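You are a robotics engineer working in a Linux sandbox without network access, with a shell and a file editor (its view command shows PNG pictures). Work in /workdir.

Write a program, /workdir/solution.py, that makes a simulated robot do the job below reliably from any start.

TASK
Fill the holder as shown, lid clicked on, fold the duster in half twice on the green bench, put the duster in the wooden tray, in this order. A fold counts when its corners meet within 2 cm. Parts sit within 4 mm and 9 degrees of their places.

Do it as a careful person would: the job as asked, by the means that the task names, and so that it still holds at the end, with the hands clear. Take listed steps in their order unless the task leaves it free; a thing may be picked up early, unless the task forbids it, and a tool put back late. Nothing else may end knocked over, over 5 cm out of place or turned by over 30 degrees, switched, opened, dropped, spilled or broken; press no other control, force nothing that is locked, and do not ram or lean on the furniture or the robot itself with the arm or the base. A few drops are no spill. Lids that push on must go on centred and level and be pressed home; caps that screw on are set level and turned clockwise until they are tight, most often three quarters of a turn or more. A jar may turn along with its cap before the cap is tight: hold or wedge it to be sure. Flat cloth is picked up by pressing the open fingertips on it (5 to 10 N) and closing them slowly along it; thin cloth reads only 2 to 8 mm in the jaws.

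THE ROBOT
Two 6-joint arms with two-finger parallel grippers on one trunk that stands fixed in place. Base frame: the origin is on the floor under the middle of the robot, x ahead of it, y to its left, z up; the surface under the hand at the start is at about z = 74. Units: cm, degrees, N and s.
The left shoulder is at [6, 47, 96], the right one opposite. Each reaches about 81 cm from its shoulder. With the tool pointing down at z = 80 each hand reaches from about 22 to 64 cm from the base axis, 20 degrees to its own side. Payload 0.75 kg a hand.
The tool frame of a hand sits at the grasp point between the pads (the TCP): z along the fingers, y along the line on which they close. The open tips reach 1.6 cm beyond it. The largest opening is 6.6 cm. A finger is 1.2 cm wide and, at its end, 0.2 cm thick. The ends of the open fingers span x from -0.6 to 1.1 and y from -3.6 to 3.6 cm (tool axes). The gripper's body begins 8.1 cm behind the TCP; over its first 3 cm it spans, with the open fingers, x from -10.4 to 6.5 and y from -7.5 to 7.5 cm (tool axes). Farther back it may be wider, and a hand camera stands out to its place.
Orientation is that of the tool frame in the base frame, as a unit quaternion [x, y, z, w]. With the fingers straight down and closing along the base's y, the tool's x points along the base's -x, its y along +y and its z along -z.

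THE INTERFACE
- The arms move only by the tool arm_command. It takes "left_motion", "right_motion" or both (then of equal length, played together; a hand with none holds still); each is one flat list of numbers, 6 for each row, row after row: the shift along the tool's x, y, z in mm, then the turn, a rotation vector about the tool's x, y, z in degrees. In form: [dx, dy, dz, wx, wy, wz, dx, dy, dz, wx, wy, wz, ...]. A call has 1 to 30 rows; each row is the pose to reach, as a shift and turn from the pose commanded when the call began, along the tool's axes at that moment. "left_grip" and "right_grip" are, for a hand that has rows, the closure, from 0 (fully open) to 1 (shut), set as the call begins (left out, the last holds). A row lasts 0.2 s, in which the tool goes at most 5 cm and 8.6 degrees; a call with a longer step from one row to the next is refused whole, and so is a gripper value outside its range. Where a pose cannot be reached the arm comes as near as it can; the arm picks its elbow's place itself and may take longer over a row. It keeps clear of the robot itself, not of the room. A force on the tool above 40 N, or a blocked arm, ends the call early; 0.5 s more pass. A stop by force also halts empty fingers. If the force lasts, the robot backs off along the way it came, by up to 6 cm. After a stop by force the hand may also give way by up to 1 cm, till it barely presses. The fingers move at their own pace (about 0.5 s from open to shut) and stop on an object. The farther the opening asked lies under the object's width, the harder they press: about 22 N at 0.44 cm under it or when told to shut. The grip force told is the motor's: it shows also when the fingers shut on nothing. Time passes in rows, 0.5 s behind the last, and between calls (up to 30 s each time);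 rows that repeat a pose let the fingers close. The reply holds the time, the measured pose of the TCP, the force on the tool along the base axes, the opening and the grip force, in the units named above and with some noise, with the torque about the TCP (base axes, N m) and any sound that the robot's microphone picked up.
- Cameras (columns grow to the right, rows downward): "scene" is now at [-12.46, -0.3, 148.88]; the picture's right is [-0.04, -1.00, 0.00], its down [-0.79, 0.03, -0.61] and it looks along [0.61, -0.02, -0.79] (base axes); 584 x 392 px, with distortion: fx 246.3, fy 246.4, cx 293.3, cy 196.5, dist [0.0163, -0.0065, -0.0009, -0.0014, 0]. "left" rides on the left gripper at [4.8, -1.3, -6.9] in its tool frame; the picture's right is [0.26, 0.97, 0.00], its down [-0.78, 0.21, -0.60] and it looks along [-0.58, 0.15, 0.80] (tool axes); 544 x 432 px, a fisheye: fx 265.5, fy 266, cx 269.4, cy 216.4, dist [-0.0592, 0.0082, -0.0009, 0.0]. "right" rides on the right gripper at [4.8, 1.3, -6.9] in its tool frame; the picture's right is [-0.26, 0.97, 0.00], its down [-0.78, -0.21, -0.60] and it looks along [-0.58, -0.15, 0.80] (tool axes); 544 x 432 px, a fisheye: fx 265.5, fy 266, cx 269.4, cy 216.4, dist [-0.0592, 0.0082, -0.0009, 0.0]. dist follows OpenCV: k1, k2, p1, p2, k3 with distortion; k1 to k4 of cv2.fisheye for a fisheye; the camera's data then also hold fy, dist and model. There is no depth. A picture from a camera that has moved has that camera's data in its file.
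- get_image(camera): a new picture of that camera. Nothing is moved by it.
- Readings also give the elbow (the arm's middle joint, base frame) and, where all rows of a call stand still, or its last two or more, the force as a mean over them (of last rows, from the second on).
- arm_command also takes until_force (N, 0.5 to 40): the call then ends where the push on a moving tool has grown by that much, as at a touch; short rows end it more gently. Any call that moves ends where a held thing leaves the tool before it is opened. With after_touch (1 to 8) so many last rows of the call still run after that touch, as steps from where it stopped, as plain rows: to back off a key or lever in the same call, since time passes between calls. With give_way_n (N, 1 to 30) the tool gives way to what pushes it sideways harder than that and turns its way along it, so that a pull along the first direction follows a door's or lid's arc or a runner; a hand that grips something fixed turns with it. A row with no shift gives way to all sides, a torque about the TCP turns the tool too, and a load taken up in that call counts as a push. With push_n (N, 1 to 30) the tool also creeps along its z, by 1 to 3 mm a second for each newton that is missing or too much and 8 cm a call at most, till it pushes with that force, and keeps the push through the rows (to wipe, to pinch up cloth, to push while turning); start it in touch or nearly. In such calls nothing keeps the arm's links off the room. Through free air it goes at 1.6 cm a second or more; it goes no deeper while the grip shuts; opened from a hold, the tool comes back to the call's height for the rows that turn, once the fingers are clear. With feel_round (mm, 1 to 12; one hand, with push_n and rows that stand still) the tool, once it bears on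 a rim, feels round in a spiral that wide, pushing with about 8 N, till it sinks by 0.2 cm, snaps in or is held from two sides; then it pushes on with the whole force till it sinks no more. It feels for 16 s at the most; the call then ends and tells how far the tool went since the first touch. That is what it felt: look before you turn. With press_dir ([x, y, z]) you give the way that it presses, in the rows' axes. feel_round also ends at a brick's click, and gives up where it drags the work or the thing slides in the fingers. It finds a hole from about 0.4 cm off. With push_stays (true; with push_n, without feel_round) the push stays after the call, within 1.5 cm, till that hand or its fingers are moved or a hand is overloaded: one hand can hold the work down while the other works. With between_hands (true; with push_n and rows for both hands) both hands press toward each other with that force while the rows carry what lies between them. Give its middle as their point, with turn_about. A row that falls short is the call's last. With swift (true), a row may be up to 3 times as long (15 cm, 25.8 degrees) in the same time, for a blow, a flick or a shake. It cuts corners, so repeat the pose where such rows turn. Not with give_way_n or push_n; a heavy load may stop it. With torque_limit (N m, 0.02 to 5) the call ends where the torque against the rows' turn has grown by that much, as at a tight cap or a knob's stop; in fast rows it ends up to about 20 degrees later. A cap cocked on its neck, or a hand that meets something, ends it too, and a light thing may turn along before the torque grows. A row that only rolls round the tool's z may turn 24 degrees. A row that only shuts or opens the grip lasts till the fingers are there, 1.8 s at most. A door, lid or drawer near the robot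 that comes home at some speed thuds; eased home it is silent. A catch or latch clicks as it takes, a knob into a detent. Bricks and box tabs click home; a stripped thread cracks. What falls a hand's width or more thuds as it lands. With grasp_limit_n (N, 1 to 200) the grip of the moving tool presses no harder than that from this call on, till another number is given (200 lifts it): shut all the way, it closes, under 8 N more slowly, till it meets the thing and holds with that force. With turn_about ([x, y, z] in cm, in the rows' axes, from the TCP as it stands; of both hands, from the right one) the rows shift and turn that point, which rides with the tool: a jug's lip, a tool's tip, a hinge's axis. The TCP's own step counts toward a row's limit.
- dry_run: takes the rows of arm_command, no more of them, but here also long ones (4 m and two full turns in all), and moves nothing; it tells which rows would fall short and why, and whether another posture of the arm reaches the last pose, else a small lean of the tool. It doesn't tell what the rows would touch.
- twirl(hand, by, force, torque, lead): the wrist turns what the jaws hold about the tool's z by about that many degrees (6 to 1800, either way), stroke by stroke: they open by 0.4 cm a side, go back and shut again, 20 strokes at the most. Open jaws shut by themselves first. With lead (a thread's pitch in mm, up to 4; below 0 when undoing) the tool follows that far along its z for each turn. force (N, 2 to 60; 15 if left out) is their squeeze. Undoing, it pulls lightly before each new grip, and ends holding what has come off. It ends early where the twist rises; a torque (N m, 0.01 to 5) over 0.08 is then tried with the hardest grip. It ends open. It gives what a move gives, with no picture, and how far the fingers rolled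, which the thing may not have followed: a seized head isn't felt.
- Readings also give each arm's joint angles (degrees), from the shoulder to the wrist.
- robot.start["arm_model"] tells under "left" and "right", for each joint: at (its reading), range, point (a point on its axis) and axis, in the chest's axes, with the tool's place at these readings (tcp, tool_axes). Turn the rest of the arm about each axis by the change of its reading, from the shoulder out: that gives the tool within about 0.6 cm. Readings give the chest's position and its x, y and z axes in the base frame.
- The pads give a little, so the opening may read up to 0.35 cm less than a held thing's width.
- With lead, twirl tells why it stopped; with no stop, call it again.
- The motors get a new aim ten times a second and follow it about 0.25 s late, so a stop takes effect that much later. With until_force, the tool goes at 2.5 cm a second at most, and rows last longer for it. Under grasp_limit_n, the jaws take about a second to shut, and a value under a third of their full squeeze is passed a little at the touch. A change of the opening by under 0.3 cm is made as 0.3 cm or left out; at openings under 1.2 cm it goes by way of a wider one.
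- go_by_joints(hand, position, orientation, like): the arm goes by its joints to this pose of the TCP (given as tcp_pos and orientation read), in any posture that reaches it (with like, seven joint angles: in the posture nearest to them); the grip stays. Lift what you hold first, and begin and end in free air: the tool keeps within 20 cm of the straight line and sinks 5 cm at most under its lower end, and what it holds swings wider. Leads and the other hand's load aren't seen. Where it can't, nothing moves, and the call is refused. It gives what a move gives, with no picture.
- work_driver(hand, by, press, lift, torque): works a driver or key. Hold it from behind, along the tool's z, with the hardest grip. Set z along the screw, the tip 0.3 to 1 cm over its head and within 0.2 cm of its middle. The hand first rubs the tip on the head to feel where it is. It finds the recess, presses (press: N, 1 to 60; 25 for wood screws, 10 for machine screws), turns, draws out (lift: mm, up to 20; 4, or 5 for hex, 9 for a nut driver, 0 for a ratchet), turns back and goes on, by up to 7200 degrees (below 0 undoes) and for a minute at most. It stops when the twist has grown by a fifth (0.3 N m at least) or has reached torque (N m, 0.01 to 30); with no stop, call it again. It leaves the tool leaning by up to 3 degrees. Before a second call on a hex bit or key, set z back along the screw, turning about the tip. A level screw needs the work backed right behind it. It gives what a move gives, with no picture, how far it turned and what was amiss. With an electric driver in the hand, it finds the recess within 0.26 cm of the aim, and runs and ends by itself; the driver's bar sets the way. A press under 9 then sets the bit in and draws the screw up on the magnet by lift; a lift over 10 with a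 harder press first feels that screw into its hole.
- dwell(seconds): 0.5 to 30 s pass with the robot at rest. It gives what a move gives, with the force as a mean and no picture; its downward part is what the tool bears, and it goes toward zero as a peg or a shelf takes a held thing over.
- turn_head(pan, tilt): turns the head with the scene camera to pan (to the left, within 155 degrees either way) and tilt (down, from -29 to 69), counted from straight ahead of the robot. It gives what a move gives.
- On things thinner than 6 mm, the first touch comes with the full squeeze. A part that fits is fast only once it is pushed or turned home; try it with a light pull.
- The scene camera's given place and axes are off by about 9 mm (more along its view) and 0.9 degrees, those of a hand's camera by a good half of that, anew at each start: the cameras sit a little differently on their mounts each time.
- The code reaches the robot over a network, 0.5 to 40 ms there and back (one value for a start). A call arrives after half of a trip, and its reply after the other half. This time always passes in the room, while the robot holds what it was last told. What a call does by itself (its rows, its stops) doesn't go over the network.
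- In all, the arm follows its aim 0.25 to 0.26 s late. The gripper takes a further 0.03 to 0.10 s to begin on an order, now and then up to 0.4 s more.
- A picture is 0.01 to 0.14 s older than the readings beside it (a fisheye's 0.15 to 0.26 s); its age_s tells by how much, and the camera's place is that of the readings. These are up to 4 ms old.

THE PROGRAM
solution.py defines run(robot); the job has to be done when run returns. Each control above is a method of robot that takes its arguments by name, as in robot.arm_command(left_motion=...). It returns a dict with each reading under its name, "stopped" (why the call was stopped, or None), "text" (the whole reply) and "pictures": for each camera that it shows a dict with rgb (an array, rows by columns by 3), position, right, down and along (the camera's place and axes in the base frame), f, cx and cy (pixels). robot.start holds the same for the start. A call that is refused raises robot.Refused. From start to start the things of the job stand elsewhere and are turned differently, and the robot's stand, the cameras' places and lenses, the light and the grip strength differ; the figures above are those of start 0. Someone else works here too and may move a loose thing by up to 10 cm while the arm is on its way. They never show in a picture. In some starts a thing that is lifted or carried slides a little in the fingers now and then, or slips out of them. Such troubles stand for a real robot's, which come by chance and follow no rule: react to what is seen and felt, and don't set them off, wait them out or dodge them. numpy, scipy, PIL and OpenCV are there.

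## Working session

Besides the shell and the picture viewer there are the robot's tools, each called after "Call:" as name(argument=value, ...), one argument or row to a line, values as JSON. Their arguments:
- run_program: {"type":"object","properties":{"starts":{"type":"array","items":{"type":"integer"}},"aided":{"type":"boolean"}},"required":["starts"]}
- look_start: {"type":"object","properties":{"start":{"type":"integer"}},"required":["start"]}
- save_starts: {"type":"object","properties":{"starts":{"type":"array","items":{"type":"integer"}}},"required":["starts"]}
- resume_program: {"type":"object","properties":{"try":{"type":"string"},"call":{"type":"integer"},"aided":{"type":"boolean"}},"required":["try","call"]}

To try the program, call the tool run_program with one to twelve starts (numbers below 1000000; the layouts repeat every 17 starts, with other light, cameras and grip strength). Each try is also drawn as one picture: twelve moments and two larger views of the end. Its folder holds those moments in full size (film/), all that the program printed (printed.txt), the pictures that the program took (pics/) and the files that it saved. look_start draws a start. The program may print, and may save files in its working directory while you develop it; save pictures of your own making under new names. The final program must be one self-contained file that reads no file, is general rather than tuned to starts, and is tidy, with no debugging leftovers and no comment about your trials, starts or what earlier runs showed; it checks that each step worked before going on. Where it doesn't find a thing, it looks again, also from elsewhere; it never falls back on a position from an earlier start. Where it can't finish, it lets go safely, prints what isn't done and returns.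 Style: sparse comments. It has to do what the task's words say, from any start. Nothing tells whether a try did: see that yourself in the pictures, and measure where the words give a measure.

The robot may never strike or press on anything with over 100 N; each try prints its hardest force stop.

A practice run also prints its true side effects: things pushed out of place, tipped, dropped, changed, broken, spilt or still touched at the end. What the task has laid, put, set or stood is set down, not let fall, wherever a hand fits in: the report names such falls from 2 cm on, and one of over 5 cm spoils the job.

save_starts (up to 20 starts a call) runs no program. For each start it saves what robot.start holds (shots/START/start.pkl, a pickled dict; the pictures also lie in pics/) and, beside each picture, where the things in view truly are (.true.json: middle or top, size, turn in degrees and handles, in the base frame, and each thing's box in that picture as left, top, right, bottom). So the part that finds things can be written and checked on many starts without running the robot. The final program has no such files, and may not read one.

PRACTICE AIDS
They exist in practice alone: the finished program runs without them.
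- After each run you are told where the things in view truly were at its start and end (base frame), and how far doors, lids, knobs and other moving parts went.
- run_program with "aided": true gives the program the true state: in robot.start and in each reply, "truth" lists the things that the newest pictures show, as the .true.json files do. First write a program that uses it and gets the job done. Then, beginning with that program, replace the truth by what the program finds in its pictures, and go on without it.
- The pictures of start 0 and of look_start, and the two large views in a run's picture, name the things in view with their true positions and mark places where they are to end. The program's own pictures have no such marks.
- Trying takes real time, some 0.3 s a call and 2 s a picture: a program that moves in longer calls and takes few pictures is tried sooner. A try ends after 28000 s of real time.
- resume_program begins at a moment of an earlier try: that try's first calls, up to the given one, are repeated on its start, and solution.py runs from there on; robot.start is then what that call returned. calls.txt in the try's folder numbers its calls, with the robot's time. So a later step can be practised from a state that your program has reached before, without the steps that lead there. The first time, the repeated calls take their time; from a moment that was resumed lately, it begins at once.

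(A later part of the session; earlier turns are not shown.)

```bash
cd /workdir && ls && wc -l src/*.py && cat src/fold.py
```

```text
anchor.py
ba.py
camlib.py
colstat.py
crops.py
dbg.sh
errfit.py
fric.py
grip.py
kin.py
last.sh
lib.py
mk.sh
mont.py
mx.sh
pics
prof.py
runs
shots
show.py
solution.py
src
start0
states
t1.py
t10.py
t11.py
t12.py
t13.py
t14.py
t15.py
t16.py
t17.py
t18.py
t19.py
t2.py
t20.py
t21.py
t22.py
t23.py
t24.py
t25.py
t26.py
t27.py
t28.py
t29.py
t3.py
t30.py
t31.py
t32.py
t33.py
t34.py
t35.py
t36.py
t37.py
t38.py
t39.py
t4.py
t5.py
t6.py
t7.py
t8.py
t9.py
tab.py
tri.py
   219 src/cell.py
    56 src/cloth.py
    53 src/cloth_old.py
   293 src/core.py
    88 src/dev.py
    25 src/e1.py
    16 src/e10.py
    33 src/e11.py
    29 src/e12.py
    51 src/e13.py
    55 src/e14.py
    21 src/e14_.py
    68 src/e15.py
    34 src/e15_.py
    75 src/e16.py
    13 src/e16_.py
     5 src/e17.py
    43 src/e18.py
    45 src/e19.py
    23 src/e2.py
    16 src/e20.py
    24 src/e3.py
    24 src/e4.py
    43 src/e5.py
    39 src/e6.py
     9 src/e7.py
     7 src/e8.py
    16 src/e9.py
   288 src/fill.py
   314 src/fold.py
   223 src/fold_old.py
    17 src/main.py
   101 src/survey.py
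    19 src/t_all.py
    78 src/t_c.py
    21 src/t_cal.py
    40 src/t_cloth1.py
    16 src/t_fill.py
    18 src/t_fold.py
    17 src/t_hand.py
    24 src/t_model.py
    22 src/t_mot.py
    62 src/tow_t.py
   523 src/vision.py
  3206 total


PINCH = 4.5
INSET = 2.3
LOOKOUT = Pose(-10.5 * UP)
# The fold line's way down, in lengths of what hangs from it: the hem is swept along first, so that all layers lie taut.
LAYING = np.array([[-0.23, 0, 1.05], [-0.23, 0, 0.83], [0.23, 0, 0.805], [0.5, 0, 0.64], [0.7, 0, 0.41], [0.82, 0, 0.175], [0.88, 0, 0.04]])


def crease_between(left, right):
    """The frame of a fold line: midway between the spots, its y toward the left hand's."""
    return standing(*(left + right)[:2] / 2, heading(left - right) - 90)


def pinch_spots(edges, first=3.0):
    a, b = (edge.mean(0) for edge in edges)
    return np.array([a + first * unit(b - a), b + 3.0 * unit(a - b)])


def extents(corners):
    """The outline's length ahead and across."""
    sides = np.linalg.norm(corners - np.roll(corners, 1, 0), axis=1)
    return sides[::2].mean(), sides[1::2].mean()


class Folder:
    def __init__(self, cell):
        self.cell, self.rig = cell, cell.rig
        self.left, self.right = self.arms = cell.rig.arms
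        self.hand = hand_points(PINCH)
        self.side = self.view = self.packet = None
        self.slant, self.horn = 0.0, -1

    # ------------------------------------------------------------ planning

    def is_free(self, frame, xs, ys):
        """Whether this rectangle lies on the bench, clear of what stands there."""
        spots = frame(lattice(xs, ys, [0.0], 1.0))
        bench = sample(self.view.likeness("green yellow straw"), self.view.project(spots))
        near = spots[:, 0] < spots[:, 0].min() + 4
        return (bench[near] > 0.3).mean() > 0.97 and self.cell.clearance([Pose(1.5 * UP)], spots) > 0.8

    def grips(self, arm, spot, frames, yaws, *without):
        """Ways to hold the fingertips at spot that the arm can keep through the frames, the most upright first."""
        body = self.hand[self.hand[:, 2] < -6]
        for lean, yaw in itertools.product((0, 10, -10, 18, -18, 25, -25, 32, -32, 38, -38, 44, -44), yaws):
            tool = fingertips(spot, downward(yaw, lean))
            poses = [frames[0] @ tool @ LOOKOUT] + [frame @ tool for frame in frames]
            if tool(body)[:, 2].min() > 1.3 and arm.spans(poses) and \
                    all(self.cell.clearance([pose], self.hand, *without) > 1.3 for pose in poses) and arm.keeps_to(poses):
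                yield tool

    def stations(self, crease, landing):
        """The frames that the fold line passes from the bench up, round and down again."""
        length = self.side / 2
        way = [landing @ Pose(length * step) for step in LAYING]
        top = crease.shifted(4 * unit((way[0].p - crease.p) * (1, 1, 0))).at_height(way[0].p[2])
        return [crease, crease.shifted(6 * UP), top] + [top.toward(way[0], share) for share in (0.25, 0.5, 0.75)] + way

    def plan_hands(self, spots, frames):
        """Tool poses at two spots that keep the hands within reach and clear of each other through the frames."""
        options = [self.grips(*row) for row in zip(self.arms, frames[0].inverse()(spots), [frames] * 2, ((-90, 90), (90, -90)))]
        firsts = [next(choices, None) for choices in options]
        if not all(firsts):
            return None
        options = [[first, *itertools.islice(choices, 8)] for first, choices in zip(firsts, options)]
        for pair in sorted(itertools.product(*options), key=lambda pair: sum(tool.R[2, 2] for tool in pair)):
            clouds = [[(tool @ back)(self.hand) for tool in pair] for back in (Pose(), LOOKOUT)]
            if all(cKDTree(a).query(b, distance_upper_bound=3.0)[0].min() > 3.0 for a, b in clouds):
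                return {arm: frames[0] @ tool for arm, tool in zip(self.arms, pair)}

    def plan_fold(self, spots, landing):
        return self.plan_hands(spots, self.stations(crease_between(*spots), landing))

    def plan_second(self, near, far, horns=(-1, 1)):
        """For a strip with these long edges: the side that its spine ends on, the landing and the hands."""
        spots, quarter = pinch_spots([near, far], 0.5), self.side / 4
        for horn in horns:
            if not self.plan_hands(spots[::-horn], [crease_between(*spots[::-horn])]):
                continue
            for landing in (standing(near.mean(0)[0] + dx, y) for dx in (0, 2) for y in (5 * horn, 8 * horn, 2 * horn, -horn)):
                if self.is_free(landing, (-2, 2 * quarter + 1), (-quarter - 1, quarter + 1)):
                    hands = self.plan_fold(spots[::-horn], landing)
                    if hands and self.plan_tow(landing @ Pose(quarter * AHEAD), horn * LEFT * (quarter - 2) + quarter * AHEAD):
                        return horn, landing, hands

    def landings(self):
        """Places for the first fold that leave the second one within reach."""
        half = self.side / 2
        places = sorted(itertools.product(np.arange(25, 44, 1.5), np.arange(-13, 13, 1.5)), key=lambda p: np.hypot(p[0] - 29.5, p[1] + 5))
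        free = [standing(*p) for p in places if self.is_free(standing(*p), (-2, half + 1), (-half - 0.5, half + 0.5))]
        for horn, landing in itertools.product((-1, 1), free):
            # The strip never lands quite where it is meant to.
            strips = [[landing([[dx, half + dy, 0], [dx, dy - half, 0]]) + slip * AHEAD for dx in (0.5, half)] for slip, dy in ((1, -horn), (-0.5, 0))]
            if all(self.plan_second(*strip, (horn,)) for strip in strips):
                yield landing

    def plan_first(self, corners):
        """How far the duster must be drawn in first, the landing and the hands."""
        landings = list(itertools.islice(self.landings(), 3))
        print("landings", [l.p[:2] for l in landings])
        for shift in [0 * AHEAD] + [turn([0, 0, way]) @ AHEAD * far for far in (3, 6, 9, 12) for way in (180, 155, 205, 135, 225)]:
            moved = corners + shift
            border = np.linspace(moved, np.roll(moved, 1, 0), 20).reshape(-1, 3)
            if shift.any() and (self.cell.clearance([Pose(3 * UP)], border) < 0.5 or not self.is_free(standing(*moved[:2].mean(0)[:2]), (1, 3), (-5, 5))):
                continue
            for landing in landings:
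                hands = self.plan_fold(pinch_spots([moved[[0, 3]], moved[[1, 2]]]), landing)
                if hands:
                    return shift, landing, hands
        raise Trouble("the duster lies where the hands can't fold it")

    def plan_tow(self, packet, spot):
        """Tool poses that draw the packet into the tray by a spot on it; it follows like a trailer on its axle."""
        tray = self.cell.tray
        axle = standing(*(-0.16 * (self.side / 2) ** 2 * spot / (spot @ spot))[:2], heading(spot), 0)
        start, t = packet @ axle, np.linspace(0, 1, 25)[:, None]
        goals = [tray.pose @ Pose(R=turn([0, 0, yaw])) @ Pose(-1.3 * AHEAD) @ axle for yaw in range(0, 360, 90)]
        far = np.linalg.norm(goals[0].p - start.p)
        for goal in sorted(goals, key=lambda g: abs(wrap(heading(g.R[:, 0]) - heading(g.p - start.p if far > 12 else start.R[:, 0]))))[:2]:
            handle = min(8.0, 0.3 * np.linalg.norm(goal.p - start.p))
            knots = np.array([start.p, start.p + handle * start.R[:, 0], goal.p - handle * goal.R[:, 0], goal.p])
            curve = np.hstack([(1 - t) ** 3, 3 * t * (1 - t) ** 2, 3 * t * t * (1 - t), t ** 3]) @ knots
            ways = np.hstack([(1 - t) ** 2, 2 * t * (1 - t), t * t]) @ np.diff(knots, axis=0)
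            frames = [standing(*p[:2], heading(way)) @ axle.inverse() for p, way in zip(curve, ways)]
            outside = np.minimum.accumulate([tray.depth_outside(tray.pose.inverse()(frame(spot) + 1.5 * UP)) for frame in frames])
            rises = np.minimum(np.interp(outside, [1, 8], [7, 1.2]), np.interp(np.linalg.norm(curve - goal.p, axis=1), [0, 7], [1.5, 7]))
            frames = [packet] + [frame.shifted(rise * UP) for frame, rise in zip(frames, rises)]
            for tool in self.grips(self.right, spot, frames, (90, -90), tray):
                points = tray.pose.inverse()(np.concatenate([(frame @ tool)(hand_points(2.4)) for frame in frames]))
                if (np.abs(np.abs(points[points[:, 2] < tray.height + 0.8, :2]).max(1) - tray.half[0] + 0.35) > 1.0).all():
                    return frames, tool

    # ------------------------------------------------------------ handling

    def bear(self, arm, tool, force=7.0):
        """Sets both fingertips on the cloth evenly and presses with the shoulder and elbow, which keeps them level."""
        rig = self.rig
        rig.go(arm, tool.shifted(1.2 * UP), within=0.2)
        if arm.pose.gap(tool)[0] > 2.5:
            raise Setback(f"the {arm.side} hand can't get to the duster")
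        goal, trim, extra = tool.shifted(0.2 * UP), np.zeros(6), 1.0
        for attempt in range(7):
            q = arm.posture(goal, arm.q)
            if q is None:
                break
            pose, axes, points = arm.chain(q)
            lever = -np.cross(axes, pose.p - points)[:, 2]
            slack = DEAD_BAND * np.clip(lever / 8, -1, 1)
            lifted = arm.joint_path([goal.shifted(0.3 * UP)], q)[0] - slack
            load = extra * (lever * force / STIFFNESS + slack)
            rig.aim(arm, [lifted + trim] * (2 if attempt else 0) + [q + share * load + trim for share in (0.5, 0.8, 1, 1, 1)])
            tilt = np.degrees(np.arcsin(arm.pose.R[2, 1]))
            if 0.6 * force < arm.force[2] < 1.6 * force and abs(tilt) < 0.22:
                break
            goal = goal.at_height(arm.pose.p[2])
            extra += 0.2 * (int(arm.force[2] < 0.6 * force) - int(arm.force[2] > 1.6 * force))
            gain = np.cross(axes, tool.R[:, 1])[:, 2] * (0, 0, 0, 1, 1, 0)
            trim -= 0.8 * tilt * gain / (gain @ gain)
        print('   bear', attempt, arm.pose.p - tool.p, 'tilt', tilt, 'F', arm.force)

    def sides(self, outline, middle, across):
        ends = [outline.crossing(middle, way) for way in (-across, across)]
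        if any(end is None for end in ends):
            raise Setback("the duster's sides are not to be seen")
        return np.array(ends)

    def aim_at(self, arm, edge, inward, inset, depth, aside):
        """The spot inset from an edge that lies midway between the borders on both sides, taken at that depth."""
        outline = Outline(self.cell.look(arm), self.cell.clutter())
        across = np.cross(UP, inward)
        ends = self.sides(outline, edge.mean(0) + depth * inward, across)
        rim = outline.crossing(ends.mean(0) + aside * LEFT, -inward, 2.5)
        if rim is None:
            raise Setback("the duster's edge is not to be seen")
        print(" ", arm.side, "ends", np.ravel(ends)[[0, 1, 3, 4]], np.linalg.norm(ends[1] - ends[0]), "spot", (rim + inset * inward)[:2])
        return rim + inset * inward

    def hover(self, tools):
        """Brings the hands over the duster, the second from its own side."""
        first, second = self.arms
        self.rig.grip(self.arms, PINCH)
        self.cell.travel(first, tools[first], floor=84)
        self.cell.travel(second, tools[second].shifted(-10 * LEFT), floor=84)
        self.rig.go(second, tools[second])

    def withdraw(self):
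        self.rig.together({arm: [arm.pose.shifted(8 * UP), arm.pose.shifted(10 * UP + 7 * unit(arm.shoulder * (0, 1, 0)))] for arm in self.arms})
        self.cell.park(*self.arms)

    def draw(self, edge, inward, shift):
        """Slides the duster by pressing both hands on it behind an edge; tells whether they could reach."""
        across = unit(np.cross(UP, inward))
        across *= np.sign(across[1])
        for depth in (5, 7, 9, 11):
            spots = edge.mean(0) + depth * inward + np.outer((10, -10), across)
            frame = crease_between(*spots)
            hands = self.plan_hands(spots, [frame, frame.shifted(shift), frame.shifted(shift + 10 * UP), frame.shifted(8 * UP)])
            if hands:
                self.hover({arm: tool.shifted(8 * UP) for arm, tool in hands.items()})
                self.rig.together({arm: [tool.shifted(1.5 * UP)] for arm, tool in hands.items()})
                for arm, tool in hands.items():
                    self.bear(arm, tool, 5.0)
                self.rig.together({arm: [arm.pose.shifted(shift * share - 0.4 * UP) for share in (0.1, 1)] for arm in self.arms}, step=0.7, pressing=True)
                SNAP(self, "drawn %s %s" % (self.left.force, self.right.force), ())
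                self.withdraw()
                return True

    def halves(self, crease):
        out = []
        for arm in self.arms:
            try:
                outline = Outline(self.cell.look(arm), self.cell.clutter())
                tip = arm.pose(FINGERTIP) * (1, 1, 0) + BENCH * UP
                inward = unit((crease.p - tip) * (1, 1, 0))
                out.append(np.abs((self.sides(outline, tip + 1.5 * inward, crease.R[:, 0]) - tip) @ crease.R[:, 0]))
            except Setback as e:
                out.append(str(e))
        print("  halves", out)

    def fold(self, edges, landing, hands, insets):
        """Pinches the fold line at both ends, lifts till the halves hang together and lays them down."""
        rig = self.rig
        spots = [hands[arm](FINGERTIP) for arm in self.arms]
        self.hover({arm: hands[arm] @ LOOKOUT for arm in self.arms})
        inwards = [unit(spots[1] - spots[0]), unit(spots[0] - spots[1])]
        spots = [self.aim_at(*row, *how) for *row, how in zip(self.arms, edges, inwards, insets)]
        crease = crease_between(*spots)
        tools = {arm: fingertips(spot, hands[arm].R) for arm, spot in zip(self.arms, spots)}
        rig.together({arm: [tool @ Pose(-2.5 * UP)] for arm, tool in tools.items()})
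        for arm in self.arms:
            self.bear(arm, tools[arm])
        rig.grip(self.arms, 0, grasp_limit_n=30)
        SNAP(self, "pinched", ())
        hands = {arm: crease.inverse() @ tool for arm, tool in tools.items()}
        frames = self.stations(crease, landing)

        def carry(frames):
            reply = rig.together({arm: [frame @ hands[arm] for frame in frames] for arm in self.arms})
            if reply["stopped"] or max(arm.pose.gap(frames[-1] @ hands[arm])[0] for arm in self.arms) > 2 or min(arm.width for arm in self.arms) < 0.08:
                raise Setback("the duster is not in both hands")

        carry([crease.shifted(2 * UP)])
        self.halves(crease)
        carry([crease.shifted(6 * UP)])
        self.halves(crease)
        carry(frames[1:-6])
        SNAP(self, "hanging", ())
        carry(frames[-6:])
        rig.grip(self.arms, 3.3)
        self.withdraw()

    def survey(self):
        self.view = self.cell.look()
        outline = Outline(self.view, self.cell.clutter())
        SNAP(self, "outline %s area %.0f ext %.1f %.1f\n    true" % (outline.corners[:, :2].round(1).tolist(), outline.area, *extents(outline.corners)), ())
        return outline.corners

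    def fold_first(self):
        self.rig.call("turn_head", pan=0, tilt=52)
        for attempt in range(4):
            corners = self.survey()
            self.side = self.side or np.mean(extents(corners)) + 0.4
            shift, landing, hands = self.plan_first(corners)
            print("plan", shift, landing.p, DESC(hands))
            if not shift.any():
                return self.fold([corners[[0, 3]], corners[[1, 2]]], landing, hands, [(INSET, 2.5, 0)] * 2)
            if not self.draw(corners[:2], unit(corners[3] - corners[0]), shift + unit(shift)):
                break
        raise Trouble("the duster can't be drawn within reach")

    def fold_second(self):
        corners = self.survey()
        plan = self.plan_second(corners[:2], corners[2:])
        if not plan:
            raise Trouble("the folded duster lies where the hands can't fold it again")
        self.horn, landing, hands = plan
        print("plan", self.horn, landing.p, DESC(hands))
        # At the open edge only the lower layer, which juts out, is pinched; the upper one rides on it.
        self.fold([corners[:2], corners[2:]][::-self.horn], landing, hands, [(1.2, 2.0, -0.35), (INSET, 6.5, -0.1)][::-self.horn])
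        self.packet = landing @ Pose(self.side / 4 * AHEAD)

    def stow(self):
        cell, rig, arm = self.cell, self.rig, self.right
        corners = self.survey()
        sides = corners[[3, 2]] - corners[[0, 1]]
        yaw = heading(sides.sum(0) + np.cross(corners[0] + corners[3] - corners[1] - corners[2], UP))
        packet = standing(*corners.mean(0)[:2], heading(self.packet.R[:, 0]) + wrap(yaw - heading(self.packet.R[:, 0]), 90))
        way = packet.R @ (1, self.horn, 0)
        corner = corners[np.argmax(corners @ way)]
        offset = np.array([0.5, -2.0 * self.horn, 0])
        plan = self.plan_tow(packet, packet.inverse()(corner) + offset)
        if not plan:
            raise Trouble("the folded duster lies where the hand can't draw it into the tray")
        rig.grip(arm, PINCH)
        cell.travel(arm, packet @ plan[1] @ LOOKOUT, floor=82)
        seen = Outline(cell.look(arm), cell.clutter(), BENCH + 1.0).corner(corner, way)
        print("corner", corner, seen, DESC({arm: packet @ plan[1]}))
        if seen is None:
            raise Setback("the duster's corner is not to be seen")
        tool = fingertips(seen + packet.R @ offset + 0.4 * UP, packet.R @ plan[1].R)
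        rig.go(arm, tool.shifted(4 * UP), tool, step=1.2, within=0.15)
        rig.grip(arm, 0, grasp_limit_n=30)
        SNAP(self, "horn", ("right",))
        frames, tool = self.plan_tow(packet, packet.inverse()(seen) + offset) or plan
        reply = rig.go(arm, *[frame @ tool for frame in frames[1:]], step=2.0)
        SNAP(self, "towed", ())
        rig.grip(arm, 2.4)
        rig.go(arm, arm.pose.shifted(10 * UP))
        cell.look(arm)
        cell.park(arm)
        rig.call("turn_head", pan=-25, tilt=48)
        corners = self.survey()
        print("in tray", cell.tray.pose.inverse()(corners)[:, :2].round(1).tolist())
```

```bash
cd /workdir && cat src/cloth.py && cat src/main.py && cat mk.sh mx.sh last.sh dbg.sh
```

```text
# ---------------------------------------------------------------- the duster

FINGERTIP = np.array([0.3, 0.0, TIP])
STIFFNESS = 700.0


class Outline:
    """The duster's border as one view shows it, taken as lying at the height z."""

    def __init__(self, view, others, z=BENCH + 0.15):
        spacing = 0.125 if view.arm else 0.25
        xs, ys = np.arange(12, 90, spacing), np.arange(-76, 42, spacing)
        grid = np.dstack([*np.meshgrid(xs, ys), np.full((len(ys), len(xs)), z)])
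        pixels = view.project(grid)
        seen = sample(view.free & (1 - covered(view, others)), pixels, cv2.INTER_NEAREST)
        yellow = seen * sample(view.tones @ np.float32([-0.6, 1, 0]), pixels)
        sure = (yellow > 0.27) & (sample(view.likeness("yellow"), pixels) > 0.5)
        mask = (yellow > 0.15) | (yellow > 0.07) & (sample(view.likeness("sheen"), pixels) > 0.5)
        mask = cv2.morphologyEx(mask.astype(np.uint8), cv2.MORPH_OPEN, np.ones((3, 3), np.uint8))
        count, labels = cv2.connectedComponents(mask)
        votes = np.bincount(labels[sure & (mask > 0)], minlength=count)
        if votes.max() * spacing ** 2 < 15:
            raise Setback("the duster is not to be seen")
        mask = (votes > (0.05 if view.arm else 0.99) * votes.max())[labels].astype(np.uint8)
        contours = cv2.findContours(mask, cv2.RETR_EXTERNAL, cv2.CHAIN_APPROX_NONE)[0]
        columns, rows = np.vstack(contours)[:, 0].T
        self.points = grid[rows, columns] * (1, 1, 0) + BENCH * UP
        self.clear = cv2.erode(seen, np.ones((7, 7), np.uint8))[rows, columns] > 0
        self.area = sum(cv2.contourArea(contour) for contour in contours) * spacing ** 2
        centre, _, angle = cv2.minAreaRect(self.points[:, :2].astype(np.float32))
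        local = standing(*centre, wrap(angle, 90)).inverse()(self.points)
        # Near left, near right, far right, far left.
        self.corners = self.points[[np.argmax(local @ (x, y, 0)) for x, y in ((-1, 1), (-1, -1), (1, -1), (1, 1))]]

    def corner(self, guess, way, reach=5.0):
        """The border's farthest point along way, near guess; None where it is hidden."""
        near = np.flatnonzero(np.linalg.norm(self.points - guess, axis=1) < reach)
        if len(near):
            best = near[np.argmax(self.points[near] @ way)]
            if self.clear[best] and np.linalg.norm(self.points[best] - guess) < reach - 0.3:
                return self.points[best]

    def crossing(self, origin, way, width=1.5):
        """Where a ray from a point inside leaves the border for good; None where that is hidden."""
        rays = self.points - origin
        along = rays @ way
        near = (np.abs(np.cross(rays, way)[:, 2]) < width) & (along > 0)
        if near.any():
            near &= self.clear & (along > along[near].max() - 1.5)
        return origin + way * np.median(along[near]) if near.sum() > 3 else None


def fingertips(spot, R):
    return Pose(spot - R @ FINGERTIP, R)


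# ---------------------------------------------------------------- the job

# Where a hand looks from: x, y and z from the landmark, yaw and lean.
RIGHT_AT_TRAY = [(-4, 0, 26, 0, -10), (-4, 10, 22, -40, 0), (-4, -10, 22, 40, 0), (0, 4, 20, -90, 0), (-16, 0, 16, 0, 15), (-4, 18, 16, -80, 20)]
RIGHT_AT_HOLDER = [(-8, -24, 16, 80, 25), (-16, -20, 18, 50, 25)]
LEFT_AT_HOLDER = OVERVIEW + [(-2, -4, 17, 80, 0), (-4, 4, 17, -60, 0)]
LEFT_AT_TRAY = [(-8, 30, 18, -80, 25)]


def prepare(cell):
    rig = cell.rig
    cell.take_stock()
    cell.calibrate(rig.right, (cell.tray, RIGHT_AT_TRAY), (cell.holder, RIGHT_AT_HOLDER))
    cell.park(rig.right)
    return cell.calibrate(rig.left, (cell.holder, LEFT_AT_HOLDER), (cell.tray, LEFT_AT_TRAY))[:len(LEFT_AT_HOLDER)]
cd /workdir/src; cat core.py vision.py survey.py cell.py fill.py cloth.py fold.py main.py dev.py $1.py > ../solution.py; cd ..; python -c "import solution"
cd /workdir/src; cat core.py vision.py survey.py cell.py fill.py cloth.py fold.py main.py dev.py t_c.py $1.py | sed "s/^STATE = ''/STATE = '$2'/" > ../solution.py; cd ..; python -c "import solution"
cd /workdir; d=$(ls -d runs/* | tail -1); cut -c1-${W:-200} $d/debug.txt; [ -n "$1" ] && python show.py $d "$@"; true
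# dbg.sh run-prefix : cloth part and setbacks
for d in /workdir/runs/$1*; do echo "== $d"; awk '/^time/{f=1} f||/SETBACK|TROUBLE|^left|^right/' $d/debug.txt | cut -c1-${W:-190}; done
```

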